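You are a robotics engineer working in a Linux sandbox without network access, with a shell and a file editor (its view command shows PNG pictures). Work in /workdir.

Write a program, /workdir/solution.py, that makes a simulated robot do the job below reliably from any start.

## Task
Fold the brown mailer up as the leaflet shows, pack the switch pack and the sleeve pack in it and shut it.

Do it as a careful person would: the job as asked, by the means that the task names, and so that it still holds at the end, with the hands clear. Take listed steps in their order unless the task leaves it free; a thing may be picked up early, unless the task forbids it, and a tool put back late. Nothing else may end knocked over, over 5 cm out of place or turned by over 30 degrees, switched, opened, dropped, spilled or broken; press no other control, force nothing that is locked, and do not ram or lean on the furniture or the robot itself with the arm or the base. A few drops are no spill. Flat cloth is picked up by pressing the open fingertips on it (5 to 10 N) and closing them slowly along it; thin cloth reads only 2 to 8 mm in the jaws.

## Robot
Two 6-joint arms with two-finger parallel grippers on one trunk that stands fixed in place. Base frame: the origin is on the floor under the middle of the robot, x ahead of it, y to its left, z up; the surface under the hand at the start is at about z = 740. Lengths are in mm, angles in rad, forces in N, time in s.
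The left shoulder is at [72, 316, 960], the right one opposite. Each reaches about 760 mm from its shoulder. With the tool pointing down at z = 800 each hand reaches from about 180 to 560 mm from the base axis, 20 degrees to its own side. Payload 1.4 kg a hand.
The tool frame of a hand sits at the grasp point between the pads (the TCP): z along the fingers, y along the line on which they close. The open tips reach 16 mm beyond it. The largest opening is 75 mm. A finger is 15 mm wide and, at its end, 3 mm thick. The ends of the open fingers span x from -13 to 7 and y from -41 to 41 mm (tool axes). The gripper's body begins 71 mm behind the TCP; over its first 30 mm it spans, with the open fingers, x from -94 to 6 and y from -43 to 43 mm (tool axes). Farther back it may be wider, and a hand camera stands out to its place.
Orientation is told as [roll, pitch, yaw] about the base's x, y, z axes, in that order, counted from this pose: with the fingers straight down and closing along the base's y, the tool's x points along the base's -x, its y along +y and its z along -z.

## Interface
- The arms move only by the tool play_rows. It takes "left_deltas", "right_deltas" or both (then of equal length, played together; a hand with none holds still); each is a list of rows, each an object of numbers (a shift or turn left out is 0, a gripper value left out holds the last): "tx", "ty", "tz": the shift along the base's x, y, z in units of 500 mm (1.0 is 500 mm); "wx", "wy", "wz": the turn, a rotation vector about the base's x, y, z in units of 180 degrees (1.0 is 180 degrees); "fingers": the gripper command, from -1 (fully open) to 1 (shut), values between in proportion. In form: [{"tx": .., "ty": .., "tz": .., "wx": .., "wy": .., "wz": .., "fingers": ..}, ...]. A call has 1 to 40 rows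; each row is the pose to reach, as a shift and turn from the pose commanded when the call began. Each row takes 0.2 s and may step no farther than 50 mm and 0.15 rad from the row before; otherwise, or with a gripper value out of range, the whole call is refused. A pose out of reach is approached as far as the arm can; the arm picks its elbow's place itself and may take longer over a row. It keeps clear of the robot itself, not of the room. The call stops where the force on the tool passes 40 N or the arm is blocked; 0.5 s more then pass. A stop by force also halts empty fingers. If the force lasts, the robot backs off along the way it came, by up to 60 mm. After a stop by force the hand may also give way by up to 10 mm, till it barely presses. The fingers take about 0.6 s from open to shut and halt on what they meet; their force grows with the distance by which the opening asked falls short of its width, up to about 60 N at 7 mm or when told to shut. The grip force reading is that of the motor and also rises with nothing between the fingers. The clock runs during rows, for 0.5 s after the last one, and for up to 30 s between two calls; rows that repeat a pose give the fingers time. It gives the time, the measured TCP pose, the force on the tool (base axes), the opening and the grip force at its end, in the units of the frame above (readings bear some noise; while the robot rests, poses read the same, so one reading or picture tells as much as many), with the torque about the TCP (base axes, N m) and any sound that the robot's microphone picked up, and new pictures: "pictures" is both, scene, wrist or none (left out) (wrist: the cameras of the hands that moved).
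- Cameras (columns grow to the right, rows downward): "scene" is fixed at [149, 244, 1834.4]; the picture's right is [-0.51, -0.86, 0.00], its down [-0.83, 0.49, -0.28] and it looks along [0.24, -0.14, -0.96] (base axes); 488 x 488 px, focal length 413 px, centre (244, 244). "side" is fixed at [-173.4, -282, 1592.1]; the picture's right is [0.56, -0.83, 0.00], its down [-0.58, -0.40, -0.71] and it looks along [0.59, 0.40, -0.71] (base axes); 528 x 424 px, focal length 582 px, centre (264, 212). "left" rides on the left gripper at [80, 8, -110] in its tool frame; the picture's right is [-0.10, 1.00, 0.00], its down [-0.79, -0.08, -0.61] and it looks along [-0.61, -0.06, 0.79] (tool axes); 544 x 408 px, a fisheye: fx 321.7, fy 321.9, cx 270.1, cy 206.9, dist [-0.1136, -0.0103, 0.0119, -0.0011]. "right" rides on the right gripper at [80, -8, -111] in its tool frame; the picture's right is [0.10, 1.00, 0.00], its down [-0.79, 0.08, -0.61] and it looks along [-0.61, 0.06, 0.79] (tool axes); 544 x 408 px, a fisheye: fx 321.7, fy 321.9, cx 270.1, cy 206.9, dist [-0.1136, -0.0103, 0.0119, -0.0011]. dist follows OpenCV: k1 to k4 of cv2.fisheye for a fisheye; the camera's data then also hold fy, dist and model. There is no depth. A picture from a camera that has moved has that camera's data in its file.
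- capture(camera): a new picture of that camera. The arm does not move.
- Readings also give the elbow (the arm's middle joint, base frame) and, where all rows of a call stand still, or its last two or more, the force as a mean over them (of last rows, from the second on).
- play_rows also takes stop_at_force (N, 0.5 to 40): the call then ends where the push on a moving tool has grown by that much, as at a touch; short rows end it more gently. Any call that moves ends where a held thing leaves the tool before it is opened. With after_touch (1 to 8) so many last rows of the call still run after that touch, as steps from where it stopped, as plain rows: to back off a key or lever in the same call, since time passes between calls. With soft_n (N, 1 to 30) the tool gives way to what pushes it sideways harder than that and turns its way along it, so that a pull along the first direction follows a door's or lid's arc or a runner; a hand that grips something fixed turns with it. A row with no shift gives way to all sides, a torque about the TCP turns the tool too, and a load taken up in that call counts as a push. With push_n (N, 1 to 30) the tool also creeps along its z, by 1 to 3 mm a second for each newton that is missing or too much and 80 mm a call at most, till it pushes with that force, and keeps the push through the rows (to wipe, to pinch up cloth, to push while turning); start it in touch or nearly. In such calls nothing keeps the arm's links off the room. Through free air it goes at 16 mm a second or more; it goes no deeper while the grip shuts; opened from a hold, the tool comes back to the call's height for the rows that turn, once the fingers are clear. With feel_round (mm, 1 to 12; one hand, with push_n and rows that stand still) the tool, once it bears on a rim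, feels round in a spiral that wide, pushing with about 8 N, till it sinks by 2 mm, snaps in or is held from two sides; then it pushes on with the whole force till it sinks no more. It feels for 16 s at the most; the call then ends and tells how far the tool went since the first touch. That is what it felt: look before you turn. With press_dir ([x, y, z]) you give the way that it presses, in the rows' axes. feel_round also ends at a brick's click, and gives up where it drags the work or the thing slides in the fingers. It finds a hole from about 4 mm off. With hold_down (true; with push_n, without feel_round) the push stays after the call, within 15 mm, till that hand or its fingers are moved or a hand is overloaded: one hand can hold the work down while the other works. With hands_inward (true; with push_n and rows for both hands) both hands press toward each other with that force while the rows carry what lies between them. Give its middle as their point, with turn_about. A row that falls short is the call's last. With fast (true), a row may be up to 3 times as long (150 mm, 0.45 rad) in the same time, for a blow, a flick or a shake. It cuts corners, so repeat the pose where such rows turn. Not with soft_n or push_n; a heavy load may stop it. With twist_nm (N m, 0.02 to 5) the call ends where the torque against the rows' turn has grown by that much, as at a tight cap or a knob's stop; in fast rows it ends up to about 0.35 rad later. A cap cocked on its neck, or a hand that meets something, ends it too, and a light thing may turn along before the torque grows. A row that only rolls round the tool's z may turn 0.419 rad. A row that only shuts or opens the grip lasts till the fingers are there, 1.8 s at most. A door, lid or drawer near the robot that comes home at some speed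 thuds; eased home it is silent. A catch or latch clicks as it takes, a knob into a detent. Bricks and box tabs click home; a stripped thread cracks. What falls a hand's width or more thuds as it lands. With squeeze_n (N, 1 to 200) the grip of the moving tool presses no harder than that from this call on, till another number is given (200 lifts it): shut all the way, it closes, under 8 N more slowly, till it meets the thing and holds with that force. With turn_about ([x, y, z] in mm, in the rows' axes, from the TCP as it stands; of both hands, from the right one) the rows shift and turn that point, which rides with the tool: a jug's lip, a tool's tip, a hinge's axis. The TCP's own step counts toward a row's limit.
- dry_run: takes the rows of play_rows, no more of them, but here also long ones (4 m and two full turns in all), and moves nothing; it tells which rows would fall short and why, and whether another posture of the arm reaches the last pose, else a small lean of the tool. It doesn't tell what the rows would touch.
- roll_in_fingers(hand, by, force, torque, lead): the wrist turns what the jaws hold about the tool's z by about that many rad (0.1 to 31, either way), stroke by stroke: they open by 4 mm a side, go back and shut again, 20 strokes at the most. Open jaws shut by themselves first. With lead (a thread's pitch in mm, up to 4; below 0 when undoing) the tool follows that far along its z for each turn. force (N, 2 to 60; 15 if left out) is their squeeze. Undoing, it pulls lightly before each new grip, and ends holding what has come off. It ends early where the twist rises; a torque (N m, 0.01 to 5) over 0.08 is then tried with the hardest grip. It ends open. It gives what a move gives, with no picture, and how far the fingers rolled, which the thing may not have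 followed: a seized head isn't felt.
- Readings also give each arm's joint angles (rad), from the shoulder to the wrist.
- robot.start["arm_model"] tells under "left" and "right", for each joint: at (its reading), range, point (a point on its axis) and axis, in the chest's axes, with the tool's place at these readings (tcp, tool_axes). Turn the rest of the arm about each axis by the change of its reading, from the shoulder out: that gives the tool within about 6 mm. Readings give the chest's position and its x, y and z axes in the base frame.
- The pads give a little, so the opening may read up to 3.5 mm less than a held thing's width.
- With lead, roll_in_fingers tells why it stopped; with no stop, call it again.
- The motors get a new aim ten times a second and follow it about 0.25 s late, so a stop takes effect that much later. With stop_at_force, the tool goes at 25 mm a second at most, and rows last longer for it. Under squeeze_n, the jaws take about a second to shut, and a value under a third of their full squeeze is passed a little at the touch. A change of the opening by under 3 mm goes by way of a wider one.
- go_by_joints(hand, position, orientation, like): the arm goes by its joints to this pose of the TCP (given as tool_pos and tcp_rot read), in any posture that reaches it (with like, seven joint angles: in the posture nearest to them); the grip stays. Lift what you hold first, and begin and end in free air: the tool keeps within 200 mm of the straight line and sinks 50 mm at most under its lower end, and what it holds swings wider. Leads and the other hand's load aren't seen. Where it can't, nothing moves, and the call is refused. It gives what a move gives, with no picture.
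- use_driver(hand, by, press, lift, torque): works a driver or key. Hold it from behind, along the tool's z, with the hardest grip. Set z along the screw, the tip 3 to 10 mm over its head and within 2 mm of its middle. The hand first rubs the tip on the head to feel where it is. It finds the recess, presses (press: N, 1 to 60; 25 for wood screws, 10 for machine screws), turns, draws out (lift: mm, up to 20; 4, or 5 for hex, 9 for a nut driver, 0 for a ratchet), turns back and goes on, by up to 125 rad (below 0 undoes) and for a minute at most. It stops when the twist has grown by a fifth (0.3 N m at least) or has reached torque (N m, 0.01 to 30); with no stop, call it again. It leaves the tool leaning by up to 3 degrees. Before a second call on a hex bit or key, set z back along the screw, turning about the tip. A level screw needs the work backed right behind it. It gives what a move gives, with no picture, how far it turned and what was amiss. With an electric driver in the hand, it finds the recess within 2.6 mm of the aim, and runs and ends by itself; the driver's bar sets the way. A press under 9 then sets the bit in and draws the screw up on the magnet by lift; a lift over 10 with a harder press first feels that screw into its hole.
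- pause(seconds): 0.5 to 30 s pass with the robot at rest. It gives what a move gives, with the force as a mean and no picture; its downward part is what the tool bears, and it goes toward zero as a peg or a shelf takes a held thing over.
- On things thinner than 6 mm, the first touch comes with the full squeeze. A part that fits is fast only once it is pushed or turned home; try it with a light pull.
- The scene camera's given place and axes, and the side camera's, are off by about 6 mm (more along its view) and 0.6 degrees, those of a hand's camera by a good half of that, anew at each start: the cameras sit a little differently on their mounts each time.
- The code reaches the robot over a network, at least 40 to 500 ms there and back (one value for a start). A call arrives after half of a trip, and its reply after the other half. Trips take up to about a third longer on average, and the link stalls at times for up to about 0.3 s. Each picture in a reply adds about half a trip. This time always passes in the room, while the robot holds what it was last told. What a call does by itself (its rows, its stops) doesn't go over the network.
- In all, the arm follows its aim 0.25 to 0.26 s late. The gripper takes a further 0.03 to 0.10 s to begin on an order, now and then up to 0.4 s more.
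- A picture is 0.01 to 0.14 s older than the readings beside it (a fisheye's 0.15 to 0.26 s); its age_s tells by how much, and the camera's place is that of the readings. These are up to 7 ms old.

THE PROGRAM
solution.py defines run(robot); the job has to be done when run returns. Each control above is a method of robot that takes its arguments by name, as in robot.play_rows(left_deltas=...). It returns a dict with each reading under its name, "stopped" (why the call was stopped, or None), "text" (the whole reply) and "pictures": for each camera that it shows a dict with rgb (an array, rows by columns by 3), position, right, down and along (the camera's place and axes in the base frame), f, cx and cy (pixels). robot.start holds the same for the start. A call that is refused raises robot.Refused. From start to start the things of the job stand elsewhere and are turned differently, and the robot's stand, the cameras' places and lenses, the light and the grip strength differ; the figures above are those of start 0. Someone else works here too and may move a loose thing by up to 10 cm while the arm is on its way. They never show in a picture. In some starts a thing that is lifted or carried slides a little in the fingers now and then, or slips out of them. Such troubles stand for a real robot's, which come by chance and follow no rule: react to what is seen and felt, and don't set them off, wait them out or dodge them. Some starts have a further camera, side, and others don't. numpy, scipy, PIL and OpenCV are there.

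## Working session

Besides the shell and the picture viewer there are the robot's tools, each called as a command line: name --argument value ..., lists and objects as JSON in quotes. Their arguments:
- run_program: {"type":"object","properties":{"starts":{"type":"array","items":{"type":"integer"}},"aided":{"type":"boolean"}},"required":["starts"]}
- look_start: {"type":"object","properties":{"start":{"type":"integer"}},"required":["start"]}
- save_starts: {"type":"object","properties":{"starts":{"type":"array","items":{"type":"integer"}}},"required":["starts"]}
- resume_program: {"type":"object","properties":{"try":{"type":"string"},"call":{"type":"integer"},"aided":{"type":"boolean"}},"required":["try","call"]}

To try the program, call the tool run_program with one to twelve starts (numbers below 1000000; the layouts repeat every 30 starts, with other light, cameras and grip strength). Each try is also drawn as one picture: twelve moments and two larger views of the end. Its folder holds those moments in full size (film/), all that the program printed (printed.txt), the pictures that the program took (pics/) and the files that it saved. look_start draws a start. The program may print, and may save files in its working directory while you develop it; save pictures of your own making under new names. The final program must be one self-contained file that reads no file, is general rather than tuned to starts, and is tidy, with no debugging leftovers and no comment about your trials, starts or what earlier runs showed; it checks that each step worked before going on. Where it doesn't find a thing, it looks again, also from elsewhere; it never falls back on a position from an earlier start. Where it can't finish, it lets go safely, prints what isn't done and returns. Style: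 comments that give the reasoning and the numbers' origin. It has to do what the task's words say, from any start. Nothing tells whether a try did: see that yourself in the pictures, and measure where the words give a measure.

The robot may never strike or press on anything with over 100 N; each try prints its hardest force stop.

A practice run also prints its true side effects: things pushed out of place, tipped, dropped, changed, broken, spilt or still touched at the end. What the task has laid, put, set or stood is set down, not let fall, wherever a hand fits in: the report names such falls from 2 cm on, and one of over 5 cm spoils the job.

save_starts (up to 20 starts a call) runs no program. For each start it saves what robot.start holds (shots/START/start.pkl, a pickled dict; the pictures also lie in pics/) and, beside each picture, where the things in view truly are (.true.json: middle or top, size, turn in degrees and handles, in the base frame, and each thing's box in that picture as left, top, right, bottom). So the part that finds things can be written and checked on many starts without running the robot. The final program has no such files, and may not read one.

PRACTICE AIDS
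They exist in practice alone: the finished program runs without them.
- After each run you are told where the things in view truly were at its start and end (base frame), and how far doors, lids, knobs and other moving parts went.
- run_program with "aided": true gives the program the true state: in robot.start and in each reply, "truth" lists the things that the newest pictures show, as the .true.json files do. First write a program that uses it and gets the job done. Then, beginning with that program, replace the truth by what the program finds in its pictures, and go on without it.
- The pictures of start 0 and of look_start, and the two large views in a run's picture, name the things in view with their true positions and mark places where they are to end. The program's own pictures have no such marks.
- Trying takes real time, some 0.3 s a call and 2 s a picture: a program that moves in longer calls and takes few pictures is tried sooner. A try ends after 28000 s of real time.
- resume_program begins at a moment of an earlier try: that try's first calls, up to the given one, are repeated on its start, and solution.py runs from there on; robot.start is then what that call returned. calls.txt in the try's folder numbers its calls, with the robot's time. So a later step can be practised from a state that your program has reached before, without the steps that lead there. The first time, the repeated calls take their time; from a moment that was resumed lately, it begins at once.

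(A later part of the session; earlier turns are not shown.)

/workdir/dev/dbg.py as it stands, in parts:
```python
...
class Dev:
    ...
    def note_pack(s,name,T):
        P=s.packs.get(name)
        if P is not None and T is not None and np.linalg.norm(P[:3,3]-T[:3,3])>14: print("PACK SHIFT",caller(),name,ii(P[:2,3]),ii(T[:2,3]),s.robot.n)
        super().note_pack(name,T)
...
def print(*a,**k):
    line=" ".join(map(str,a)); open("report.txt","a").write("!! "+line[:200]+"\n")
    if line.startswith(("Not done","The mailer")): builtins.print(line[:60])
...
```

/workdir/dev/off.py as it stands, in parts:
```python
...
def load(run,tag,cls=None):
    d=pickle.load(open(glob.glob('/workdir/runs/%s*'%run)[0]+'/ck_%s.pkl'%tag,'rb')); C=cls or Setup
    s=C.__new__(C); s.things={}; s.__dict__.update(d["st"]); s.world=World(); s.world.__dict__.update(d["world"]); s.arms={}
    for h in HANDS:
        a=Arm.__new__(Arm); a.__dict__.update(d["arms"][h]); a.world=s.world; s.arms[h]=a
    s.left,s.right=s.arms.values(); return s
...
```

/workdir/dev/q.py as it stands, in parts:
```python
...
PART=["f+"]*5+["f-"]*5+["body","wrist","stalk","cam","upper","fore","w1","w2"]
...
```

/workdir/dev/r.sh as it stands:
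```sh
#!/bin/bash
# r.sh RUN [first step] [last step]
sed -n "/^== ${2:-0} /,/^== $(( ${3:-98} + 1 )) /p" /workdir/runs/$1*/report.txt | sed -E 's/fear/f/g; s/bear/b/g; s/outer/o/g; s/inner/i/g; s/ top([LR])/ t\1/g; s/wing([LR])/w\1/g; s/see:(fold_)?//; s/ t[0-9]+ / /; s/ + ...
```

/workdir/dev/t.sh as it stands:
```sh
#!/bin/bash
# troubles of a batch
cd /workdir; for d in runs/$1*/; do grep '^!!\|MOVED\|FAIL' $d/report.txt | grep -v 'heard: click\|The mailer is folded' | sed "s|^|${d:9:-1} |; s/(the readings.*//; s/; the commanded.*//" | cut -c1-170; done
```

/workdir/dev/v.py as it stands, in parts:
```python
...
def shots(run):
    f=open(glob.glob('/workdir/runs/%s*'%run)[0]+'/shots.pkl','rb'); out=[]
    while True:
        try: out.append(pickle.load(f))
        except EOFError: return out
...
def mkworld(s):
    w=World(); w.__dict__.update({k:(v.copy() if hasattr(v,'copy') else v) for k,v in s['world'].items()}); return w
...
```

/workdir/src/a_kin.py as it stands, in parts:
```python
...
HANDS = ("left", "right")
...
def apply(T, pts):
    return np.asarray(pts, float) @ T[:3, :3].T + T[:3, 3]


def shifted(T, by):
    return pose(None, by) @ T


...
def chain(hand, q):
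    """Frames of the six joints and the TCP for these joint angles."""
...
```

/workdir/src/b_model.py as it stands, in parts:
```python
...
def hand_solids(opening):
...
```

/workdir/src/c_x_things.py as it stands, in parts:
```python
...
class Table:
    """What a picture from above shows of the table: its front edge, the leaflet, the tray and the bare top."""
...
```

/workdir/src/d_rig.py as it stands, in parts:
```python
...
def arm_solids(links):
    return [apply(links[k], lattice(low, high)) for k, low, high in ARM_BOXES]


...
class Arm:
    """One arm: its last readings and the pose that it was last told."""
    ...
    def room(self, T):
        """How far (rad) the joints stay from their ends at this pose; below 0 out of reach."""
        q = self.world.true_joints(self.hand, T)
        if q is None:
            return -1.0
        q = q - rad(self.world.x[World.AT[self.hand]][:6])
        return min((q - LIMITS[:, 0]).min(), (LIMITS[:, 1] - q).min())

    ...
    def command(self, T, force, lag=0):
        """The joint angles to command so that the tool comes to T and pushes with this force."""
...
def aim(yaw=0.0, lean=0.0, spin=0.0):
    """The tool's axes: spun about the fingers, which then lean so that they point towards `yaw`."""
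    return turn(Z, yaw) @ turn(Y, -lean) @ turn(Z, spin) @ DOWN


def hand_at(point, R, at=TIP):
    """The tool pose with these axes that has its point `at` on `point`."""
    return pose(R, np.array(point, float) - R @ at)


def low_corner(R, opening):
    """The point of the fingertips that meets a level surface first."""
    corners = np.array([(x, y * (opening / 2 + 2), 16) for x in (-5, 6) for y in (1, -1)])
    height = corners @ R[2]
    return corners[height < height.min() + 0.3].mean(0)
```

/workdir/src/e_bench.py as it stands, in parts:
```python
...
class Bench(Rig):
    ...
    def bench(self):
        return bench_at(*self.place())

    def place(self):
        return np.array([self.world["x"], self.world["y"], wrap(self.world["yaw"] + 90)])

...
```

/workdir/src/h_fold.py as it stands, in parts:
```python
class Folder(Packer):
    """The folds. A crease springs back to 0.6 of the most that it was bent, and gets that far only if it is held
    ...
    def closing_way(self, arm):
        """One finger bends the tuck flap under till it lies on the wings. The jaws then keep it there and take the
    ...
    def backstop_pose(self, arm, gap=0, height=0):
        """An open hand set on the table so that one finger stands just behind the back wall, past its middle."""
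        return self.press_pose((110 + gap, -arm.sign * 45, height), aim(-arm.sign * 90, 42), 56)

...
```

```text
Not done: fold the back wall; lift the front wall; fold the

start 44: the program ran to its end; ended at 1181 s after 494 calls; force stops 0; side effects: none; picture: runs/080_start44/film.png
truly, at the start (base frame, mm): brown mailer middle [363.0, -32.0, 742.0], turned -120.0 degrees; switch pack middle [531.0, -328.0, 749.0], turned 23.0 degrees; brown mailer inside top [366.0, -34.0, 743.0], turned -120.0 degrees; sleeve pack middle [558.0, 260.0, 748.0], turned 81.0 degrees; rusty switch middle [360.0, -650.0, 744.0], turned -85.0 degrees; scrap tray middle [455.0, -540.0, 754.0], turned -90.0 degrees; brown mailer right inner wall middle [266.0, -197.0, 742.0], turned to -0.0 degrees (shut 90.0, open 0.0); switch lead middle [505.0, -637.0, 742.0]; bright switch middle [500.0, -675.0, 744.0], turned -96.0 degrees; brown mailer right wall top middle [283.0, -168.0, 742.0], turned to -0.0 degrees (shut 90.0, open 0.0); brown mailer right back ear middle [379.0, -175.0, 742.0], turned to -0.0 degrees (shut 90.0, open 0.0); brown mailer right lid wing middle [459.0, -210.0, 742.0], turned to -0.0 degrees (shut 90.0, open 0.0); brown mailer right outer wall middle [300.0, -139.0, 742.0], turned to -0.0 degrees (shut 90.0, open 0.0); brown mailer left front ear middle [347.0, 110.0, 742.0], turned to -0.0 degrees (shut 90.0, open 0.0); brown mailer left inner wall middle [460.0, 133.0, 742.0], turned to -0.0 degrees (shut 90.0, open 0.0)
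truly, at the end (base frame, mm): brown mailer middle [433.0, -10.0, 741.0], turned -93.0 degrees; scrap tray middle [455.0, -540.0, 754.0], turned -90.0 degrees; rusty switch middle [360.0, -650.0, 744.0], turned -85.0 degrees; brown mailer right wall top middle [428.0, -100.0, 803.0], turned to 84.6 degrees (shut 90.0, open 0.0); switch lead middle [505.0, -637.0, 742.0]; brown mailer right outer wall middle [428.0, -104.0, 772.0], turned to 89.6 degrees (shut 90.0, open 0.0); brown mailer right inner wall middle [429.0, -96.0, 773.0], turned to 94.7 degrees (shut 90.0, open 0.0); brown mailer left wall top middle [438.0, 80.0, 803.0], turned to 85.6 degrees (shut 90.0, open 0.0); brown mailer right lid wing middle [430.0, -92.0, 778.0], turned to 90.9 degrees (shut 90.0, open 0.0); brown mailer left outer wall middle [439.0, 83.0, 772.0], turned to 89.6 degrees (shut 90.0, open 0.0); bright switch middle [500.0, -675.0, 744.0], turned -96.0 degrees; brown mailer left inner wall middle [438.0, 76.0, 773.0], turned to 93.7 degrees (shut 90.0, open 0.0); brown mailer front wall middle [377.0, -7.0, 772.0], turned to 89.1 degrees (shut 90.0, open 0.0); brown mailer tuck flap middle [380.0, -7.0, 771.0], turned to 88.2 degrees (shut 90.0, open 0.0); brown mailer lid middle [434.0, -10.0, 800.0], turned to 91.4 degrees (shut 90.0, open 0.0)
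truly, parts that move: brown mailer right inner wall turns from 90 (shut) to 0 (open) degrees: -0 at the start, -1.5 to 111 on the way, 94.7 at the end; brown mailer right wall top turns from 90 (shut) to 0 (open) degrees: -0 at the start, -1.1 to 98.1 on the way, 84.6 at the end; brown mailer right back ear turns from 90 (shut) to 0 (open) degrees: -0 at the start, -27 to 146.9 on the way, 89.5 at the end; brown mailer right lid wing turns from 90 (shut) to 0 (open) degrees: -0 at the start, -0 to 153.2 on the way, 90.9 at the end; brown mailer right outer wall turns from 90 (shut) to 0 (open) degrees: -0 at the start, -8 to 90.4 on the way, 89.6 at the end; brown mailer left front ear turns from 90 (shut) to 0 (open) degrees: -0 at the start, -24.9 to 155.4 on the way, 89.5 at the end; brown mailer left inner wall turns from 90 (shut) to 0 (open) degrees: -0 at the start, -0 to 110.4 on the way, 93.7 at the end; brown mailer right front ear turns from 90 (shut) to 0 (open) degrees: -0 at the start, -28.8 to 151.2 on the way, 89.5 at the end
The mailer is folded, packed and shut.

start 45: the program ran to its end; ended at 376 s after 175 calls; force stops 0; side effects: none; picture: runs/080_start45/film.png
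truly, at the start (base frame, mm): brown mailer middle [374.0, 162.0, 742.0], turned -12.0 degrees; switch pack middle [363.0, -107.0, 749.0], turned 11.0 degrees; brown mailer inside top [375.0, 166.0, 743.0], turned -12.0 degrees; sleeve pack middle [271.0, 523.0, 748.0], turned -152.0 degrees; brown mailer left front ear middle [243.0, 102.0, 742.0], turned to -0.0 degrees (shut 90.0, open 0.0); brown mailer front wall middle [356.0, 77.0, 742.0], turned to -0.0 degrees (shut 90.0, open 0.0); brown mailer left outer wall middle [252.0, 188.0, 742.0], turned to -0.0 degrees (shut 90.0, open 0.0); brown mailer left wall top middle [219.0, 195.0, 742.0], turned to -0.0 degrees (shut 90.0, open 0.0); brown mailer left inner wall middle [187.0, 202.0, 742.0], turned to -0.0 degrees (shut 90.0, open 0.0); brown mailer right front ear middle [468.0, 54.0, 742.0], turned to -0.0 degrees (shut 90.0, open 0.0); brown mailer left back ear middle [279.0, 270.0, 742.0], turned to -0.0 degrees (shut 90.0, open 0.0); brown mailer back wall middle [392.0, 247.0, 742.0], turned to -0.1 degrees (shut 90.0, open 0.0); brown mailer right outer wall middle [495.0, 136.0, 742.0], turned to -0.0 degrees (shut 90.0, open 0.0); brown mailer left lid wing middle [308.0, 353.0, 742.0], turned to -0.0 degrees (shut 90.0, open 0.0); brown mailer right wall top middle [528.0, 129.0, 742.0], turned to -0.0 degrees (shut 90.0, open 0.0); brown mailer right back ear middle [504.0, 222.0, 742.0], turned to -0.0 degrees (shut 90.0, open 0.0)
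truly, at the end (base frame, mm): brown mailer middle [372.0, 29.0, 742.0], turned -56.0 degrees; switch pack middle [542.0, -324.0, 749.0], turned 21.0 degrees; brown mailer inside top [375.0, 32.0, 743.0], turned -56.0 degrees; sleeve pack middle [271.0, 523.0, 748.0], turned -152.0 degrees; scrap tray middle [405.0, -440.0, 754.0], turned -90.0 degrees; rusty switch middle [310.0, -550.0, 744.0], turned -85.0 degrees; switch lead middle [455.0, -537.0, 742.0]; brown mailer left inner wall middle [265.0, 188.0, 742.0], turned to -0.1 degrees (shut 90.0, open 0.0); bright switch middle [450.0, -575.0, 744.0], turned -96.0 degrees; brown mailer left wall top middle [284.0, 160.0, 742.0], turned to 0.0 degrees (shut 90.0, open 0.0); brown mailer left back ear middle [380.0, 171.0, 752.0], turned to 24.0 degrees (shut 90.0, open 0.0); brown mailer left lid wing middle [457.0, 213.0, 742.0], turned to 0.0 degrees (shut 90.0, open 0.0); brown mailer left outer wall middle [303.0, 132.0, 742.0], turned to 0.1 degrees (shut 90.0, open 0.0); brown mailer right front ear middle [365.0, -114.0, 742.0], turned to 1.3 degrees (shut 90.0, open 0.0); brown mailer left front ear middle [237.0, 77.0, 742.0], turned to 0.1 degrees (shut 90.0, open 0.0); brown mailer right inner wall middle [478.0, -129.0, 742.0], turned to 0.2 degrees (shut 90.0, open 0.0)
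truly, parts that move: brown mailer left front ear turns from 90 (shut) to 0 (open) degrees: -0 at the start, -0 to 0.2 on the way, 0.1 at the end; brown mailer front wall turns from 90 (shut) to 0 (open) degrees: -0 at the start, -0.1 to 0.2 on the way, 0.1 at the end; brown mailer left outer wall turns from 90 (shut) to 0 (open) degrees: -0 at the start, -0 to 0.1 on the way, 0.1 at the end; brown mailer left wall top turns from 90 (shut) to 0 (open) degrees: -0 at the start, -0 to -0 on the way, 0 at the end; brown mailer left inner wall turns from 90 (shut) to 0 (open) degrees: -0 at the start, -0.1 to -0 on the way, -0.1 at the end; brown mailer right front ear turns from 90 (shut) to 0 (open) degrees: -0 at the start, -0 to 1.3 on the way, 1.3 at the end; brown mailer left back ear turns from 90 (shut) to 0 (open) degrees: -0 at the start, -0 to 39.3 on the way, 24 at the end; brown mailer back wall turns from 90 (shut) to 0 (open) degrees: -0.1 at the start, -0.1 to 0 on the way, 0 at the end
Not done: fold the back wall; lift the front wall; fold the

start 47: the program ran to its end; ended at 428 s after 186 calls; force stops 0; side effects: none; picture: runs/080_start47/film.png
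truly, at the start (base frame, mm): brown mailer middle [481.0, -46.0, 742.0], turned -48.0 degrees; switch pack middle [397.0, -300.0, 749.0], turned 62.0 degrees; brown mailer inside top [484.0, -44.0, 743.0], turned -48.0 degrees; sleeve pack middle [501.0, 337.0, 748.0], turned -2.0 degrees; rusty switch middle [410.0, -650.0, 744.0], turned -85.0 degrees; scrap tray middle [505.0, -540.0, 754.0], turned -90.0 degrees; switch lead middle [555.0, -637.0, 742.0]; brown mailer left inner wall middle [353.0, 95.0, 742.0], turned to -0.0 degrees (shut 90.0, open 0.0); bright switch middle [550.0, -675.0, 744.0], turned -96.0 degrees; brown mailer right front ear middle [494.0, -189.0, 742.0], turned to -0.0 degrees (shut 90.0, open 0.0); brown mailer left wall top middle [375.0, 71.0, 742.0], turned to -0.0 degrees (shut 90.0, open 0.0)
truly, at the end (base frame, mm): brown mailer middle [390.0, 35.0, 742.0], turned -53.0 degrees; switch pack middle [384.0, -400.0, 749.0], turned 79.0 degrees; brown mailer inside top [393.0, 37.0, 743.0], turned -53.0 degrees; sleeve pack middle [514.0, 367.0, 748.0], turned -20.0 degrees; brown mailer left inner wall middle [274.0, 187.0, 742.0], turned to 0.5 degrees (shut 90.0, open 0.0); brown mailer left back ear middle [390.0, 176.0, 752.0], turned to 25.0 degrees (shut 90.0, open 0.0); scrap tray middle [505.0, -540.0, 754.0], turned -90.0 degrees; brown mailer left wall top middle [294.0, 160.0, 742.0], turned to 0.5 degrees (shut 90.0, open 0.0); brown mailer left lid wing middle [464.0, 223.0, 742.0], turned to 0.1 degrees (shut 90.0, open 0.0); rusty switch middle [410.0, -650.0, 744.0], turned -85.0 degrees; brown mailer left outer wall middle [315.0, 133.0, 742.0], turned to 0.3 degrees (shut 90.0, open 0.0); brown mailer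 right front ear middle [392.0, -109.0, 742.0], turned to 1.3 degrees (shut 90.0, open 0.0); brown mailer left front ear middle [252.0, 74.0, 742.0], turned to 0.0 degrees (shut 90.0, open 0.0); switch lead middle [555.0, -637.0, 742.0]; brown mailer lid middle [527.0, 139.0, 742.0], turned to 0.0 degrees (shut 90.0, open 0.0); brown mailer right inner wall middle [506.0, -117.0, 742.0], turned to 0.2 degrees (shut 90.0, open 0.0)
truly, parts that move: brown mailer left inner wall turns from 90 (shut) to 0 (open) degrees: -0 at the start, -0 to 0.5 on the way, 0.5 at the end; brown mailer right front ear turns from 90 (shut) to 0 (open) degrees: -0 at the start, -0 to 1.4 on the way, 1.3 at the end; brown mailer left wall top turns from 90 (shut) to 0 (open) degrees: -0 at the start, -0 to 0.5 on the way, 0.5 at the end; brown mailer back wall turns from 90 (shut) to 0 (open) degrees: -0 at the start, -0 to -0 on the way, 0 at the end; brown mailer lid turns from 90 (shut) to 0 (open) degrees: 0 at the start, 0 to 0 on the way, 0 at the end; brown mailer right back ear turns from 90 (shut) to 0 (open) degrees: -0 at the start, -0 to 1.4 on the way, 1.3 at the end; brown mailer left back ear turns from 90 (shut) to 0 (open) degrees: -0 at the start, -0 to 41.8 on the way, 25 at the end; brown mailer right outer wall turns from 90 (shut) to 0 (open) degrees: -0 at the start, -0.1 to -0 on the way, -0 at the end
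Not done: fold the back wall; lift the front wall; fold the

start 51: the program ran to its end; ended at 1278 s after 558 calls; force stops 0; side effects: none; picture: runs/080_start51/film.png
truly, at the start (base frame, mm): brown mailer middle [490.0, -59.0, 741.0], turned -108.0 degrees; switch pack middle [483.0, -373.0, 749.0], turned -85.0 degrees; brown mailer inside top [494.0, -61.0, 743.0], turned -108.0 degrees; sleeve pack middle [468.0, 338.0, 748.0], turned -67.0 degrees; brown mailer left front ear middle [445.0, 77.0, 741.0], turned to -0.0 degrees (shut 90.0, open 0.0); brown mailer front wall middle [408.0, -32.0, 741.0], turned to 0.0 degrees (shut 90.0, open 0.0); brown mailer left outer wall middle [529.0, 58.0, 741.0], turned to -0.0 degrees (shut 90.0, open 0.0); brown mailer left wall top middle [540.0, 90.0, 741.0], turned to 0.0 degrees (shut 90.0, open 0.0); rusty switch middle [460.0, -700.0, 744.0], turned -85.0 degrees; brown mailer left inner wall middle [550.0, 122.0, 741.0], turned to 0.0 degrees (shut 90.0, open 0.0); brown mailer right front ear middle [372.0, -141.0, 741.0], turned to -0.0 degrees (shut 90.0, open 0.0); scrap tray middle [555.0, -590.0, 754.0], turned -90.0 degrees; brown mailer left back ear middle [607.0, 22.0, 741.0], turned to 0.0 degrees (shut 90.0, open 0.0); brown mailer right outer wall middle [451.0, -177.0, 741.0], turned to -0.0 degrees (shut 90.0, open 0.0); brown mailer back wall middle [572.0, -87.0, 741.0], turned to -0.0 degrees (shut 90.0, open 0.0); brown mailer right wall top middle [440.0, -209.0, 741.0], turned to 0.0 degrees (shut 90.0, open 0.0)
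truly, at the end (base frame, mm): brown mailer middle [411.0, -7.0, 741.0], turned -92.0 degrees; switch pack middle [410.0, -8.0, 752.0], turned 88.0 degrees; brown mailer inside top [415.0, -7.0, 743.0], turned -92.0 degrees; sleeve pack middle [410.0, -6.0, 769.0], turned -92.0 degrees; brown mailer left lid wing middle [415.0, 75.0, 828.0], turned to 90.9 degrees (shut 90.0, open 0.0); brown mailer left wall top middle [414.0, 83.0, 803.0], turned to 90.4 degrees (shut 90.0, open 0.0); brown mailer right lid wing middle [410.0, -89.0, 828.0], turned to 90.2 degrees (shut 90.0, open 0.0); brown mailer right wall top middle [409.0, -97.0, 803.0], turned to 85.8 degrees (shut 90.0, open 0.0); brown mailer left front ear middle [382.0, 84.0, 771.0], turned to 89.5 degrees (shut 90.0, open 0.0); brown mailer right front ear middle [377.0, -96.0, 771.0], turned to 89.5 degrees (shut 90.0, open 0.0); scrap tray middle [555.0, -590.0, 754.0], turned -90.0 degrees; brown mailer left outer wall middle [414.0, 87.0, 772.0], turned to 89.5 degrees (shut 90.0, open 0.0); brown mailer right outer wall middle [409.0, -100.0, 772.0], turned to 89.6 degrees (shut 90.0, open 0.0); brown mailer left inner wall middle [414.0, 79.0, 772.0], turned to 88.9 degrees (shut 90.0, open 0.0); brown mailer right inner wall middle [409.0, -93.0, 773.0], turned to 93.5 degrees (shut 90.0, open 0.0); rusty switch middle [460.0, -700.0, 744.0], turned -85.0 degrees
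truly, parts that move: brown mailer left front ear turns from 90 (shut) to 0 (open) degrees: -0 at the start, -23.8 to 151.7 on the way, 89.5 at the end; brown mailer front wall turns from 90 (shut) to 0 (open) degrees: 0 at the start, -0.1 to 147.6 on the way, 89.5 at the end; brown mailer left outer wall turns from 90 (shut) to 0 (open) degrees: -0 at the start, -1.2 to 90 on the way, 89.5 at the end; brown mailer left wall top turns from 90 (shut) to 0 (open) degrees: 0 at the start, -0.9 to 98.2 on the way, 90.4 at the end; brown mailer left inner wall turns from 90 (shut) to 0 (open) degrees: 0 at the start, 0 to 109.9 on the way, 88.9 at the end; brown mailer right front ear turns from 90 (shut) to 0 (open) degrees: -0 at the start, -27.9 to 149 on the way, 89.5 at the end; brown mailer left back ear turns from 90 (shut) to 0 (open) degrees: 0 at the start, -24.3 to 141.2 on the way, 89.5 at the end; brown mailer right outer wall turns from 90 (shut) to 0 (open) degrees: -0 at the start, -6.3 to 90 on the way, 89.6 at the end
Not done: shut the lid

start 52: the program ran to its end; ended at 1094 s after 466 calls; force stops 0; side effects: none; picture: runs/080_start52/film.png
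truly, at the start (base frame, mm): brown mailer middle [402.0, 77.0, 741.0], turned -117.0 degrees; switch pack middle [409.0, -253.0, 749.0], turned -41.0 degrees; brown mailer inside top [405.0, 75.0, 743.0], turned -117.0 degrees; sleeve pack middle [382.0, 360.0, 748.0], turned 119.0 degrees; brown mailer right front ear middle [273.0, 14.0, 741.0], turned to -0.0 degrees (shut 90.0, open 0.0); brown mailer right wall top middle [330.0, -64.0, 741.0], turned to 0.0 degrees (shut 90.0, open 0.0); brown mailer right inner wall middle [315.0, -93.0, 741.0], turned to 0.0 degrees (shut 90.0, open 0.0); brown mailer right outer wall middle [345.0, -33.0, 741.0], turned to -0.0 degrees (shut 90.0, open 0.0); brown mailer right back ear middle [426.0, -64.0, 741.0], turned to 0.0 degrees (shut 90.0, open 0.0); brown mailer front wall middle [324.0, 116.0, 741.0], turned to 0.0 degrees (shut 90.0, open 0.0); brown mailer left front ear middle [378.0, 218.0, 741.0], turned to -0.0 degrees (shut 90.0, open 0.0); brown mailer back wall middle [479.0, 37.0, 741.0], turned to -0.0 degrees (shut 90.0, open 0.0); brown mailer right lid wing middle [508.0, -95.0, 741.0], turned to 0.0 degrees (shut 90.0, open 0.0); brown mailer left outer wall middle [458.0, 187.0, 741.0], turned to -0.0 degrees (shut 90.0, open 0.0); brown mailer left wall top middle [473.0, 217.0, 741.0], turned to 0.0 degrees (shut 90.0, open 0.0); brown mailer left inner wall middle [489.0, 247.0, 741.0], turned to 0.0 degrees (shut 90.0, open 0.0)
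truly, at the end (base frame, mm): brown mailer middle [406.0, 5.0, 741.0], turned -92.0 degrees; scrap tray middle [455.0, -540.0, 754.0], turned -90.0 degrees; rusty switch middle [360.0, -650.0, 744.0], turned -85.0 degrees; brown mailer left wall top middle [408.0, 95.0, 803.0], turned to 85.2 degrees (shut 90.0, open 0.0); brown mailer right wall top middle [403.0, -85.0, 803.0], turned to 86.1 degrees (shut 90.0, open 0.0); switch lead middle [505.0, -637.0, 742.0]; brown mailer left outer wall middle [409.0, 99.0, 772.0], turned to 89.6 degrees (shut 90.0, open 0.0); brown mailer right outer wall middle [403.0, -88.0, 772.0], turned to 89.6 degrees (shut 90.0, open 0.0); brown mailer left inner wall middle [408.0, 92.0, 773.0], turned to 94.1 degrees (shut 90.0, open 0.0); brown mailer left lid wing middle [409.0, 86.0, 778.0], turned to 91.6 degrees (shut 90.0, open 0.0); brown mailer right inner wall middle [403.0, -81.0, 773.0], turned to 93.2 degrees (shut 90.0, open 0.0); bright switch middle [500.0, -675.0, 744.0], turned -96.0 degrees; brown mailer front wall middle [349.0, 7.0, 772.0], turned to 89.1 degrees (shut 90.0, open 0.0); brown mailer tuck flap middle [352.0, 7.0, 771.0], turned to 88.2 degrees (shut 90.0, open 0.0); brown mailer lid middle [406.0, 5.0, 800.0], turned to 91.3 degrees (shut 90.0, open 0.0)
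truly, parts that move: brown mailer right front ear turns from 90 (shut) to 0 (open) degrees: -0 at the start, -28 to 153.6 on the way, 89.5 at the end; brown mailer right wall top turns from 90 (shut) to 0 (open) degrees: 0 at the start, -0.9 to 98.4 on the way, 86.1 at the end; brown mailer right inner wall turns from 90 (shut) to 0 (open) degrees: 0 at the start, 0 to 110.7 on the way, 93.2 at the end; brown mailer right outer wall turns from 90 (shut) to 0 (open) degrees: -0 at the start, -7.8 to 90.4 on the way, 89.6 at the end; brown mailer right back ear turns from 90 (shut) to 0 (open) degrees: 0 at the start, -27.5 to 143.7 on the way, 89.4 at the end; brown mailer front wall turns from 90 (shut) to 0 (open) degrees: 0 at the start, 0 to 147.8 on the way, 89.1 at the end; brown mailer left front ear turns from 90 (shut) to 0 (open) degrees: -0 at the start, -23.7 to 160.8 on the way, 89.5 at the end; brown mailer back wall turns from 90 (shut) to 0 (open) degrees: -0 at the start, -0.1 to 147.4 on the way, 91.1 at the end
The mailer is folded, packed and shut.

start 53: the program ran to its end; ended at 1271 s after 513 calls; force stops 0; side effects: none; picture: runs/080_start53/film.png
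truly, at the start (base frame, mm): brown mailer middle [432.0, 86.0, 741.0], turned -97.0 degrees; switch pack middle [485.0, -244.0, 749.0], turned -151.0 degrees; brown mailer inside top [436.0, 85.0, 743.0], turned -97.0 degrees; sleeve pack middle [484.0, 394.0, 748.0], turned 137.0 degrees; scrap tray middle [505.0, -540.0, 754.0], turned -90.0 degrees; rusty switch middle [410.0, -650.0, 744.0], turned -85.0 degrees; switch lead middle [555.0, -637.0, 742.0]; bright switch middle [550.0, -675.0, 744.0], turned -96.0 degrees; brown mailer left front ear middle [361.0, 210.0, 741.0], turned to -0.0 degrees (shut 90.0, open 0.0); brown mailer left inner wall middle [455.0, 276.0, 741.0], turned to 0.0 degrees (shut 90.0, open 0.0); brown mailer left wall top middle [451.0, 243.0, 741.0], turned to 0.0 degrees (shut 90.0, open 0.0); brown mailer right inner wall middle [409.0, -104.0, 741.0], turned to 0.0 degrees (shut 90.0, open 0.0); brown mailer left outer wall middle [447.0, 209.0, 741.0], turned to -0.0 degrees (shut 90.0, open 0.0); switch lead middle [696.0, -677.0, 742.0]
truly, at the end (base frame, mm): brown mailer middle [413.0, 4.0, 741.0], turned -90.0 degrees; scrap tray middle [505.0, -540.0, 754.0], turned -90.0 degrees; rusty switch middle [410.0, -650.0, 744.0], turned -85.0 degrees; brown mailer left wall top middle [413.0, 95.0, 803.0], turned to 87.0 degrees (shut 90.0, open 0.0); brown mailer left outer wall middle [413.0, 98.0, 772.0], turned to 89.5 degrees (shut 90.0, open 0.0); brown mailer right wall top middle [412.0, -86.0, 803.0], turned to 84.5 degrees (shut 90.0, open 0.0); brown mailer left inner wall middle [413.0, 91.0, 773.0], turned to 92.4 degrees (shut 90.0, open 0.0); brown mailer right outer wall middle [412.0, -89.0, 772.0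], turned to 89.6 degrees (shut 90.0, open 0.0); brown mailer right inner wall middle [412.0, -82.0, 773.0], turned to 94.8 degrees (shut 90.0, open 0.0); switch lead middle [555.0, -637.0, 742.0]; bright switch middle [550.0, -675.0, 744.0], turned -96.0 degrees; brown mailer front wall middle [356.0, 5.0, 772.0], turned to 89.1 degrees (shut 90.0, open 0.0); brown mailer tuck flap middle [359.0, 5.0, 771.0], turned to 88.3 degrees (shut 90.0, open 0.0); brown mailer lid middle [413.0, 4.0, 800.0], turned to 91.3 degrees (shut 90.0, open 0.0)
truly, parts that move: brown mailer left front ear turns from 90 (shut) to 0 (open) degrees: -0 at the start, -25 to 159.1 on the way, 89.5 at the end; brown mailer left inner wall turns from 90 (shut) to 0 (open) degrees: 0 at the start, -0.1 to 109.1 on the way, 92.4 at the end; brown mailer left wall top turns from 90 (shut) to 0 (open) degrees: 0 at the start, -1.1 to 99.1 on the way, 87 at the end; brown mailer right inner wall turns from 90 (shut) to 0 (open) degrees: 0 at the start, -0.3 to 111.5 on the way, 94.8 at the end; brown mailer left outer wall turns from 90 (shut) to 0 (open) degrees: -0 at the start, -0.3 to 90.4 on the way, 89.5 at the end; brown mailer back wall turns from 90 (shut) to 0 (open) degrees: -0 at the start, -0.2 to 147.5 on the way, 91.1 at the end; brown mailer right back ear turns from 90 (shut) to 0 (open) degrees: 0 at the start, -27.6 to 146.7 on the way, 89.5 at the end; brown mailer lid turns from 90 (shut) to 0 (open) degrees: -0 at the start, -20.2 to 91.3 on the way, 91.3 at the end
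The mailer is folded, packed and shut.

start 54: the program ran to its end; ended at 1265 s after 549 calls; force stops 1, the hardest at 40 N; side effects: none; picture: runs/080_start54/film.png
truly, at the start (base frame, mm): brown mailer middle [462.0, -12.0, 742.0], turned -2.0 degrees; switch pack middle [407.0, -201.0, 749.0], turned 161.0 degrees; brown mailer inside top [462.0, -8.0, 743.0], turned -2.0 degrees; sleeve pack middle [545.0, 431.0, 748.0], turned 41.0 degrees; rusty switch middle [410.0, -600.0, 744.0], turned -85.0 degrees; scrap tray middle [505.0, -490.0, 754.0], turned -90.0 degrees; switch lead middle [555.0, -587.0, 742.0]; bright switch middle [550.0, -625.0, 744.0], turned -96.0 degrees; brown mailer tuck flap middle [472.0, 242.0, 742.0], turned to 0.0 degrees (shut 90.0, open 0.0); brown mailer left lid wing middle [364.0, 165.0, 742.0], turned to -0.0 degrees (shut 90.0, open 0.0); switch lead middle [696.0, -627.0, 742.0]
truly, at the end (base frame, mm): brown mailer middle [427.0, 6.0, 741.0], turned -94.0 degrees; rusty switch middle [410.0, -600.0, 744.0], turned -85.0 degrees; scrap tray middle [505.0, -490.0, 754.0], turned -90.0 degrees; brown mailer left wall top middle [433.0, 96.0, 803.0], turned to 89.9 degrees (shut 90.0, open 0.0); brown mailer left outer wall middle [433.0, 99.0, 772.0], turned to 89.5 degrees (shut 90.0, open 0.0); switch lead middle [555.0, -587.0, 742.0]; brown mailer right wall top middle [421.0, -84.0, 803.0], turned to 83.7 degrees (shut 90.0, open 0.0); brown mailer left inner wall middle [432.0, 92.0, 773.0], turned to 89.4 degrees (shut 90.0, open 0.0); brown mailer right outer wall middle [420.0, -87.0, 772.0], turned to 89.6 degrees (shut 90.0, open 0.0); bright switch middle [550.0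, -625.0, 744.0], turned -96.0 degrees; brown mailer right inner wall middle [421.0, -80.0, 773.0], turned to 95.5 degrees (shut 90.0, open 0.0); brown mailer front wall middle [370.0, 10.0, 772.0], turned to 89.1 degrees (shut 90.0, open 0.0); brown mailer tuck flap middle [373.0, 9.0, 771.0], turned to 88.4 degrees (shut 90.0, open 0.0); brown mailer lid middle [427.0, 6.0, 800.0], turned to 91.2 degrees (shut 90.0, open 0.0)
truly, parts that move: brown mailer tuck flap turns from 90 (shut) to 0 (open) degrees: 0 at the start, -0.8 to 116.4 on the way, 88.4 at the end; brown mailer left lid wing turns from 90 (shut) to 0 (open) degrees: -0 at the start, -37.4 to 151.8 on the way, 90.4 at the end; brown mailer back wall turns from 90 (shut) to 0 (open) degrees: -0.1 at the start, -0.1 to 147.4 on the way, 91.2 at the end; brown mailer right back ear turns from 90 (shut) to 0 (open) degrees: -0 at the start, -27.3 to 142.3 on the way, 89.5 at the end; brown mailer right outer wall turns from 90 (shut) to 0 (open) degrees: -0 at the start, -7.1 to 90.3 on the way, 89.6 at the end; brown mailer front wall turns from 90 (shut) to 0 (open) degrees: -0 at the start, -0.1 to 147.8 on the way, 89.1 at the end; brown mailer lid turns from 90 (shut) to 0 (open) degrees: 0 at the start, -20.9 to 91.2 on the way, 91.2 at the end; brown mailer left back ear turns from 90 (shut) to 0 (open) degrees: -0 at the start, -22.6 to 143.5 on the way, 89.5 at the end
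The mailer is folded, packed and shut.

start 55: the program ran to its end; ended at 278 s after 145 calls; force stops 0; side effects: none; picture: runs/080_start55/film.png
truly, at the start (base frame, mm): brown mailer middle [421.0, 47.0, 741.0], turned -69.0 degrees; switch pack middle [523.0, -206.0, 749.0], turned -146.0 degrees; brown mailer inside top [425.0, 48.0, 743.0], turned -69.0 degrees; sleeve pack middle [354.0, 451.0, 748.0], turned 163.0 degrees; brown mailer left inner wall middle [351.0, 225.0, 741.0], turned to 0.0 degrees (shut 90.0, open 0.0); brown mailer left wall top middle [363.0, 194.0, 741.0], turned to 0.0 degrees (shut 90.0, open 0.0); brown mailer left outer wall middle [376.0, 162.0, 741.0], turned to -0.0 degrees (shut 90.0, open 0.0); scrap tray middle [455.0, -490.0, 754.0], turned -90.0 degrees; brown mailer left front ear middle [299.0, 122.0, 741.0], turned to -0.0 degrees (shut 90.0, open 0.0); rusty switch middle [360.0, -600.0, 744.0], turned -85.0 degrees; brown mailer left back ear middle [459.0, 185.0, 741.0], turned to 0.0 degrees (shut 90.0, open 0.0); brown mailer front wall middle [340.0, 15.0, 741.0], turned to 0.0 degrees (shut 90.0, open 0.0); switch lead middle [505.0, -587.0, 742.0]; brown mailer left lid wing middle [544.0, 207.0, 741.0], turned to 0.0 degrees (shut 90.0, open 0.0); brown mailer back wall middle [502.0, 78.0, 741.0], turned to -0.0 degrees (shut 90.0, open 0.0); bright switch middle [500.0, -625.0, 744.0], turned -96.0 degrees
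truly, at the end (base frame, mm): brown mailer middle [407.0, 28.0, 742.0], turned -55.0 degrees; switch pack middle [567.0, -340.0, 749.0], turned -160.0 degrees; brown mailer inside top [410.0, 30.0, 743.0], turned -55.0 degrees; sleeve pack middle [354.0, 451.0, 748.0], turned 163.0 degrees; scrap tray middle [455.0, -490.0, 754.0], turned -90.0 degrees; rusty switch middle [360.0, -600.0, 744.0], turned -85.0 degrees; brown mailer left inner wall middle [299.0, 185.0, 742.0], turned to -0.1 degrees (shut 90.0, open 0.0); brown mailer left wall top middle [318.0, 158.0, 742.0], turned to -0.1 degrees (shut 90.0, open 0.0); brown mailer left back ear middle [414.0, 169.0, 752.0], turned to 26.0 degrees (shut 90.0, open 0.0); brown mailer left lid wing middle [490.0, 212.0, 742.0], turned to 0.2 degrees (shut 90.0, open 0.0); switch lead middle [505.0, -587.0, 742.0]; brown mailer left outer wall middle [337.0, 130.0, 742.0], turned to 0.1 degrees (shut 90.0, open 0.0); bright switch middle [500.0, -625.0, 744.0], turned -96.0 degrees; brown mailer right front ear middle [402.0, -116.0, 742.0], turned to 1.3 degrees (shut 90.0, open 0.0); brown mailer left front ear middle [271.0, 74.0, 742.0], turned to 0.0 degrees (shut 90.0, open 0.0); brown mailer right inner wall middle [516.0, -130.0, 742.0], turned to 0.2 degrees (shut 90.0, open 0.0)
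truly, parts that move: brown mailer left inner wall turns from 90 (shut) to 0 (open) degrees: 0 at the start, -0.1 to 0 on the way, -0.1 at the end; brown mailer left wall top turns from 90 (shut) to 0 (open) degrees: 0 at the start, -0.1 to 0 on the way, -0.1 at the end; brown mailer left outer wall turns from 90 (shut) to 0 (open) degrees: -0 at the start, -0 to 0.1 on the way, 0.1 at the end; brown mailer left front ear turns from 90 (shut) to 0 (open) degrees: -0 at the start, -0 to -0 on the way, 0 at the end; brown mailer left back ear turns from 90 (shut) to 0 (open) degrees: 0 at the start, 0 to 48.1 on the way, 26 at the end; brown mailer front wall turns from 90 (shut) to 0 (open) degrees: 0 at the start, 0 to 0 on the way, 0 at the end; brown mailer left lid wing turns from 90 (shut) to 0 (open) degrees: 0 at the start, 0 to 0.2 on the way, 0.2 at the end; brown mailer back wall turns from 90 (shut) to 0 (open) degrees: -0 at the start, -0 to -0 on the way, 0 at the end
Not done: fold the back wall; lift the front wall; fold the

start 57: the program ran to its end; ended at 1073 s after 439 calls; force stops 0; side effects: none; picture: runs/080_start57/film.png
truly, at the start (base frame, mm): brown mailer middle [428.0, 16.0, 741.0], turned -82.0 degrees; switch pack middle [496.0, -431.0, 749.0], turned -174.0 degrees; brown mailer inside top [432.0, 16.0, 743.0], turned -82.0 degrees; sleeve pack middle [553.0, 394.0, 748.0], turned 31.0 degrees; brown mailer right front ear middle [360.0, -110.0, 741.0], turned to -0.0 degrees (shut 90.0, open 0.0); brown mailer left inner wall middle [401.0, 205.0, 741.0], turned to 0.0 degrees (shut 90.0, open 0.0); brown mailer left wall top middle [406.0, 172.0, 741.0], turned to 0.0 degrees (shut 90.0, open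 0.0); brown mailer left front ear middle [327.0, 117.0, 741.0], turned to -0.0 degrees (shut 90.0, open 0.0); brown mailer left outer wall middle [411.0, 139.0, 741.0], turned to -0.0 degrees (shut 90.0, open 0.0); brown mailer right wall top middle [451.0, -140.0, 741.0], turned to 0.0 degrees (shut 90.0, open 0.0); brown mailer right inner wall middle [455.0, -173.0, 741.0], turned to 0.0 degrees (shut 90.0, open 0.0); brown mailer right outer wall middle [446.0, -107.0, 741.0], turned to -0.0 degrees (shut 90.0, open 0.0); brown mailer left back ear middle [497.0, 142.0, 741.0], turned to 0.0 degrees (shut 90.0, open 0.0); brown mailer front wall middle [342.0, 4.0, 741.0], turned to 0.0 degrees (shut 90.0, open 0.0); brown mailer right back ear middle [529.0, -86.0, 741.0], turned to 0.0 degrees (shut 90.0, open 0.0); brown mailer back wall middle [514.0, 28.0, 741.0], turned to -0.0 degrees (shut 90.0, open 0.0)
truly, at the end (base frame, mm): brown mailer middle [415.0, 2.0, 741.0], turned -92.0 degrees; scrap tray middle [505.0, -590.0, 754.0], turned -90.0 degrees; brown mailer left wall top middle [418.0, 92.0, 803.0], turned to 90.3 degrees (shut 90.0, open 0.0); rusty switch middle [410.0, -700.0, 744.0], turned -85.0 degrees; brown mailer right wall top middle [412.0, -88.0, 803.0], turned to 84.2 degrees (shut 90.0, open 0.0); brown mailer left outer wall middle [418.0, 96.0, 772.0], turned to 89.5 degrees (shut 90.0, open 0.0); brown mailer right outer wall middle [412.0, -91.0, 772.0], turned to 89.6 degrees (shut 90.0, open 0.0); brown mailer left inner wall middle [418.0, 88.0, 772.0], turned to 89.0 degrees (shut 90.0, open 0.0); brown mailer right inner wall middle [412.0, -84.0, 773.0], turned to 95.1 degrees (shut 90.0, open 0.0); brown mailer right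 lid wing middle [413.0, -79.0, 778.0], turned to 91.2 degrees (shut 90.0, open 0.0); switch lead middle [555.0, -687.0, 742.0]; brown mailer front wall middle [358.0, 4.0, 772.0], turned to 89.1 degrees (shut 90.0, open 0.0); brown mailer tuck flap middle [361.0, 4.0, 771.0], turned to 88.4 degrees (shut 90.0, open 0.0); brown mailer lid middle [415.0, 2.0, 800.0], turned to 91.2 degrees (shut 90.0, open 0.0)
truly, parts that move: brown mailer right front ear turns from 90 (shut) to 0 (open) degrees: -0 at the start, -28.5 to 146.1 on the way, 89.5 at the end; brown mailer left inner wall turns from 90 (shut) to 0 (open) degrees: 0 at the start, 0 to 111.4 on the way, 89 at the end; brown mailer left wall top turns from 90 (shut) to 0 (open) degrees: 0 at the start, -0.9 to 98 on the way, 90.3 at the end; brown mailer left front ear turns from 90 (shut) to 0 (open) degrees: -0 at the start, -24.7 to 159.1 on the way, 89.5 at the end; brown mailer left outer wall turns from 90 (shut) to 0 (open) degrees: -0 at the start, -1 to 90 on the way, 89.5 at the end; brown mailer right wall top turns from 90 (shut) to 0 (open) degrees: 0 at the start, -1.1 to 98 on the way, 84.2 at the end; brown mailer right inner wall turns from 90 (shut) to 0 (open) degrees: 0 at the start, 0 to 110.7 on the way, 95.1 at the end; brown mailer right outer wall turns from 90 (shut) to 0 (open) degrees: -0 at the start, -8.4 to 90.3 on the way, 89.6 at the end
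The mailer is folded, packed and shut.
```

```bash
cd /workdir; bash dev/t.sh 080 | grep -v 'Not done' | cut -c1-130 | uniq -c; bash dev/r.sh 080_start55 5 5 | cut -c1-140 | head -14
```

```text
      1 start41 !! PACK SHIFT pick switch pack (535,-274) (500,-311) 50
      1 start41 !! fold the back wall: the left hand's jaws read 0.0 mm on the ear
      1 start41 !! shut the lid: the right hand can't reach [561.  38. 776.]
      2 start41 !! shut the lid: the right hand can't reach [561.  37. 776.]
      1 start41 !! shut the lid: the right hand can't reach [561.  38. 776.]
      3 start43 !! fold the back wall: the left hand's jaws read 0.0 mm on the ear
      1 start43 !! fold the back wall: the left hand's jaws read 0.1 mm on the ear
      1 start45 !!    # 51 stopped in row 1 (right hand): the held thing left the tool
      1 start45 !! lay the switch pack aside: stopped in row 1 (right hand): the held thing left the tool
      1 start45 !! locate carrier switch pack 58
      1 start45 !! fold the back wall: the left hand's jaws read 0.2 mm on the ear
      2 start45 !! fold the back wall: the left hand's jaws read 0.0 mm on the ear
      1 start45 !! fold the back wall: the left hand's jaws read 0.2 mm on the ear
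      1 start47 !!    # 55 stopped in row 9 (right hand): the held thing left the tool
      1 start47 !! lay the switch pack aside: stopped in row 9 (right hand): the held thing left the tool
      1 start47 !! locate carrier switch pack 62
      1 start47 !! fold the back wall: the left hand's jaws read 0.0 mm on the ear
      1 start47 !! fold the back wall: the left hand's jaws read 0.2 mm on the ear
      1 start47 !! fold the back wall: the left hand's jaws read 0.1 mm on the ear
      1 start47 172 t381 MOVED:drag  | 384,35,38 e(-6,-0,1) 
      1 start47 !! fold the back wall: the left hand's jaws read 0.1 mm on the ear
      1 start51 !! fold the back wall: the left hand's jaws read 0.3 mm on the ear
      1 start51 !!    # 477 left hand out of reach, approached as far as the arm can: row 5 (row 5: the arm would meet the other arm; shor
      1 start51 !! shut the lid: left hand out of reach, approached as far as the arm can: row 5 (row 5: the arm would meet the other arm;
      1 start51 !!    # 504 left hand out of reach, approached as far as the arm can: row 4 (row 4: the arm would meet the other arm; shor
      1 start51 !! shut the lid: left hand out of reach, approached as far as the arm can: row 4 (row 4: the arm would meet the other arm;
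      1 start51 !!    # 530 left hand out of reach, approached as far as the arm can: row 5 (row 5: the arm would meet the other arm; shor
      1 start51 !! shut the lid: left hand out of reach, approached as far as the arm can: row 5 (row 5: the arm would meet the other arm;
      1 start51 !!    # 554 left hand out of reach, approached as far as the arm can: row 5 (row 5: the arm would meet the other arm; shor
      1 start51 !! shut the lid: left hand out of reach, approached as far as the arm can: row 5 (row 5: the arm would meet the other arm;
      2 start53 !! fold the back wall: the left hand's jaws read 0.0 mm on the ear
      3 start54 !! fold the back wall: the left hand's jaws read 0.0 mm on the ear
      1 start54 !!    # 509 stopped in row 2 (right hand): the force on the tool passed its limit at 40 N 
      1 start55 !! fold the back wall: the left hand's jaws read 0.2 mm on the ear
      1 start55 !! fold the back wall: the left hand's jaws read 0.1 mm on the ear
      2 start55 !! fold the back wall: the left hand's jaws read 0.0 mm on the ear
== 5 fold the back wall
70 drag 0.93 401,25,40 e(-10,-3,0) 
77 drag 0.94 403,32,32 e(-9,-3,-0) 
82 pry 0.98 403,33,32 e(-9,-2,-0) 
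84 pry 0.96 405,35,32 e(-7,-0,-0) bL=13
86 pry 0.97 405,34,32 e(-7,-1,-0) 
88 pry 0.94 404,35,32 e(-9,-0,-0) bL=39
!! fold the back wall: the left hand's jaws read 0.2 mm on the ear
98 recover 0.98 403,32,32 e(-8,-1,0) bL=29
!! fold the back wall: the left hand's jaws read 0.1 mm on the ear
112 recover 0.98 402,31,33 e(-9,-2,-0) 
118 pry 0.98 404,32,33 e(-7,-1,-0) 
120 pry 0.93 403,34,33 e(-8,1,-0) bL=38
!! fold the back wall: the left hand's jaws read 0.0 mm on the ear
```

```bash
cd /workdir; bash dev/r.sh 080_start51 17 18 | cut -c1-170 | sed -n '3,12p'; grep '^!!    # 477' runs/080_start51/report.txt | cut -c100-; cd dev; cat > fo.py <<'E'
from v import *
def folder(r,tag=None,n=None,k=-1):
    s=[x for x in shots(r) if x['tag']==tag or x['n']==n][k]
    f=Folder.__new__(Folder); f.world=mkworld(s); f.arms={}
    c=pickle.load(open(glob.glob('/workdir/runs/%s'%r)[0]+'/ck_s5.pkl','rb')); f.__dict__.update(c['st']); f.__dict__.update(s['st']); f.table=Table.__new__(Table); f.table.__dict__.update(f.tab)
    for n_,P in list(f.packs.items()): f.note_pack(n_,P)
    for h in HANDS: a=Arm.__new__(Arm); a.__dict__.update(s['full'][h]); a.world=f.world; f.arms[h]=a
    f.left,f.right=f.arms.values(); f.shot=s; return f
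def dense(sol):
    sol=np.array(sol); s=np.linspace(0,.5,7)[:,None]
    return (sol[:,:,None,None]*s+sol[:,None,:,None]*(1-s)).reshape(len(sol),-1,3)
def gap(A,B):
    a,b=dense(A),dense(B); d,j=cKDTree(b.reshape(-1,3)).query(a.reshape(-1,3)); i=d.argmin(); return "%d:%s/%s"%(d[i],PART[i//a.shape[1]],PART[j[i]//b.shape[1]])
def told(a,T,F,op):
    l=chain(a.hand,a.command(T,np.array(F,float))); return [*apply(l[-1],hand_solids(op)),*arm_solids(l)]
E
python3 - <<'E'
from fo import *
for r in ('080_start51','080_start41','080_start52','080_start53','080_start54','080_start57','080_start40','080_start44'):
    f=folder(r,'see:crease_lid'); L,R=f.left,f.right; W=f.closing_way(L); T=f.backstop_pose(R); out=[]
    if R.room(T)>-1:
      Bs=told(R,T,-7*Z,56)
      for st in (W[0][0],W[0][4],W[0][-1],W[1][0],W[1][1],W[1][-1],W[2][-1]): out.append(gap(told(L,st['to'],st['force'],st['open']),Bs))
    print(r[4:],f.place().round(),"%.2f %.2f"%(R.room(T),R.room(f.backstop_pose(R,20,20))),*out)
E
```

```text
453 top L (-34,5,75) m(-4,5,-7) op0.2 408,-2,-0 e(-11,4,1) back=91 lid=84 tuck=62
460 crease_lid 0.83 408,-1,-0 e(-11,6,1) iL=89/94 lid=52 tL=90/86
ck 461 t1111
== 18 shut the lid
467 tuck_in R (113,46,5) m(-4,-3,-6) op56.0 408,-1,-0 e(-11,6,1) 
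472 tuck_in R (110,50,4) m(0,0,0) op55.8 408,-1,-0 e(-10,5,1) 
476 tuck_in L (-19,2,122) m(0,-3,2) op59.8 408,-1,-0 e(-10,5,1) lid=48 tuck=118
!!    # 477 left hand out of reach, approached as far as the arm can: row 5 (row 5: the arm would meet the other arm; short by 3.0 mm and 0.052 rad)
!! shut the lid: left hand out of reach, approached as far as the arm can: row 5 (row 5: the arm would meet the other arm; short by 3.0 mm and 0.052 rad)
484 recover 0.83 408,-1,-0 e(-10,5,1) iL=89/94 tL=90/86 tuck=69
eet the other arm; short by 3.0 mm and 0.052 rad)
start51 [408.  -1.  -0.] 0.67 0.47 41:f+/fore 36:f+/fore 21:f+/fore 10:f+/fore 17:f+/fore 53:f+/w2 20:f+/fore
start41 [429.   5.  -3.] 0.37 -1.00 73:f+/fore 67:f+/fore 54:f+/fore 40:f+/fore 47:f+/fore 69:f+/f+ 51:f+/fore
start52 [411.   2.  -2.] 0.62 0.41 73:f+/fore 66:f+/body 45:f+/body 24:f+/body 39:f+/body 53:f+/f+ 48:f+/fore
start53 [416.   6.  -0.] 0.48 0.19 60:f+/fore 58:f+/fore 42:f+/fore 25:f+/fore 31:f+/fore 57:f+/f+ 36:f+/fore
start54 [427.   7.  -3.] 0.41 0.05 69:f+/fore 64:f+/fore 51:f+/fore 30:f+/fore 39:f+/fore 65:f+/f+ 42:f+/fore
start57 [411.   1.  -2.] 0.62 0.40 59:f+/fore 55:f+/fore 38:f+/fore 25:f+/w2 30:f+/fore 51:f+/f+ 36:f+/fore
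start40 [417.   3.  -1.] 0.45 0.13 62:f+/fore 58:f+/fore 45:f+/fore 26:f+/fore 34:f+/fore 61:f+/f+ 39:f+/fore
start44 [427.  -7.  -2.] 0.42 0.04 65:f+/fore 62:f+/fore 48:f+/fore 34:f+/fore 40:f+/fore 70:f+/f+ 44:f+/fore
```

```bash
cd /workdir/dev; python3 - <<'E'
from fo import *
Fs=[folder(r,'see:crease_lid') for r in ('080_start51','080_start41','080_start52')]
def bp(f,y,yaw,lean,op,gapx=0):
    R=aim(90+yaw,lean); T=hand_at((0,y,0),R,low_corner(R,op)); p=dense(apply(T,hand_solids(op))).reshape(-1,3); p=p[(p[:,2]<62)&(p[:,1]>-97)]
    x=61-p[:,0].min(); c=p[p[:,0]<p[:,0].min()+2]
    return f.bench()@shifted(T,(x+gapx)*X),x,c[:,1].min(),c[:,1].max(),c[:,2].max()
for y,yaw,lean,op in ((45,0,42,56),(45,0,45,56),(30,12,42,56),(25,18,42,56),(20,18,44,56),(20,18,44,30),(20,18,44,0),(15,24,44,30),(15,24,44,0)):
    out=[]
    for f in Fs:
        L,R=f.left,f.right; W=f.closing_way(L); T,x,y0,y1,z=bp(f,y,yaw,lean,op)
        reach=max([g for g in range(-20,80,2) if R.room(bp(f,y,yaw,lean,op,g)[0])>0.05] or [-99])
        out.append("| r%.2f spare %d %s"%(R.room(T),reach,gap(told(L,W[1][0]['to'],W[1][0]['force'],56),told(R,T,-7*Z,op)) if R.room(T)>-1 else ''))
    print(y,yaw,lean,op,"x%d y%d..%d z%d"%(x,y0,y1,z),*out)
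E
```

```text
45 0 42 56 x110 y-10..9 z61 | r0.67 spare 46 10:f+/fore | r0.37 spare 18 40:f+/fore | r0.62 spare 42 24:f+/body
45 0 45 56 x110 y-16..6 z61 | r0.73 spare 54 13:f+/fore | r0.46 spare 24 41:f+/body | r0.69 spare 48 24:f+/body
30 12 42 56 x101 y-26..24 z61 | r0.54 spare 32 23:f+/w2 | r0.14 spare 2 31:f+/body | r0.48 spare 26 18:f+/f+
25 18 42 56 x98 y-14..16 z61 | r0.41 spare 20 26:f+/w2 | r-1.00 spare -8  | r0.34 spare 14 11:f+/f+
20 18 44 56 x97 y-21..9 z61 | r0.45 spare 22 20:f+/body | r-1.00 spare -4  | r0.39 spare 18 12:f+/f+
20 18 44 30 x85 y-48..13 z61 | r0.58 spare 36 19:f+/body | r0.24 spare 8 26:f+/body | r0.53 spare 30 7:f+/body
20 18 44 0 x83 y-48..-48 z60 | r0.60 spare 36 19:f+/body | r0.26 spare 8 25:f+/body | r0.55 spare 32 7:f+/body
15 24 44 30 x84 y-1..6 z61 | r0.42 spare 20 16:f+/body | r-1.00 spare -8  | r0.36 spare 16 12:f+/body
15 24 44 0 x76 y-55..-55 z60 | r0.51 spare 28 16:f+/body | r0.09 spare 0 28:f+/body | r0.45 spare 22 9:f+/body
```

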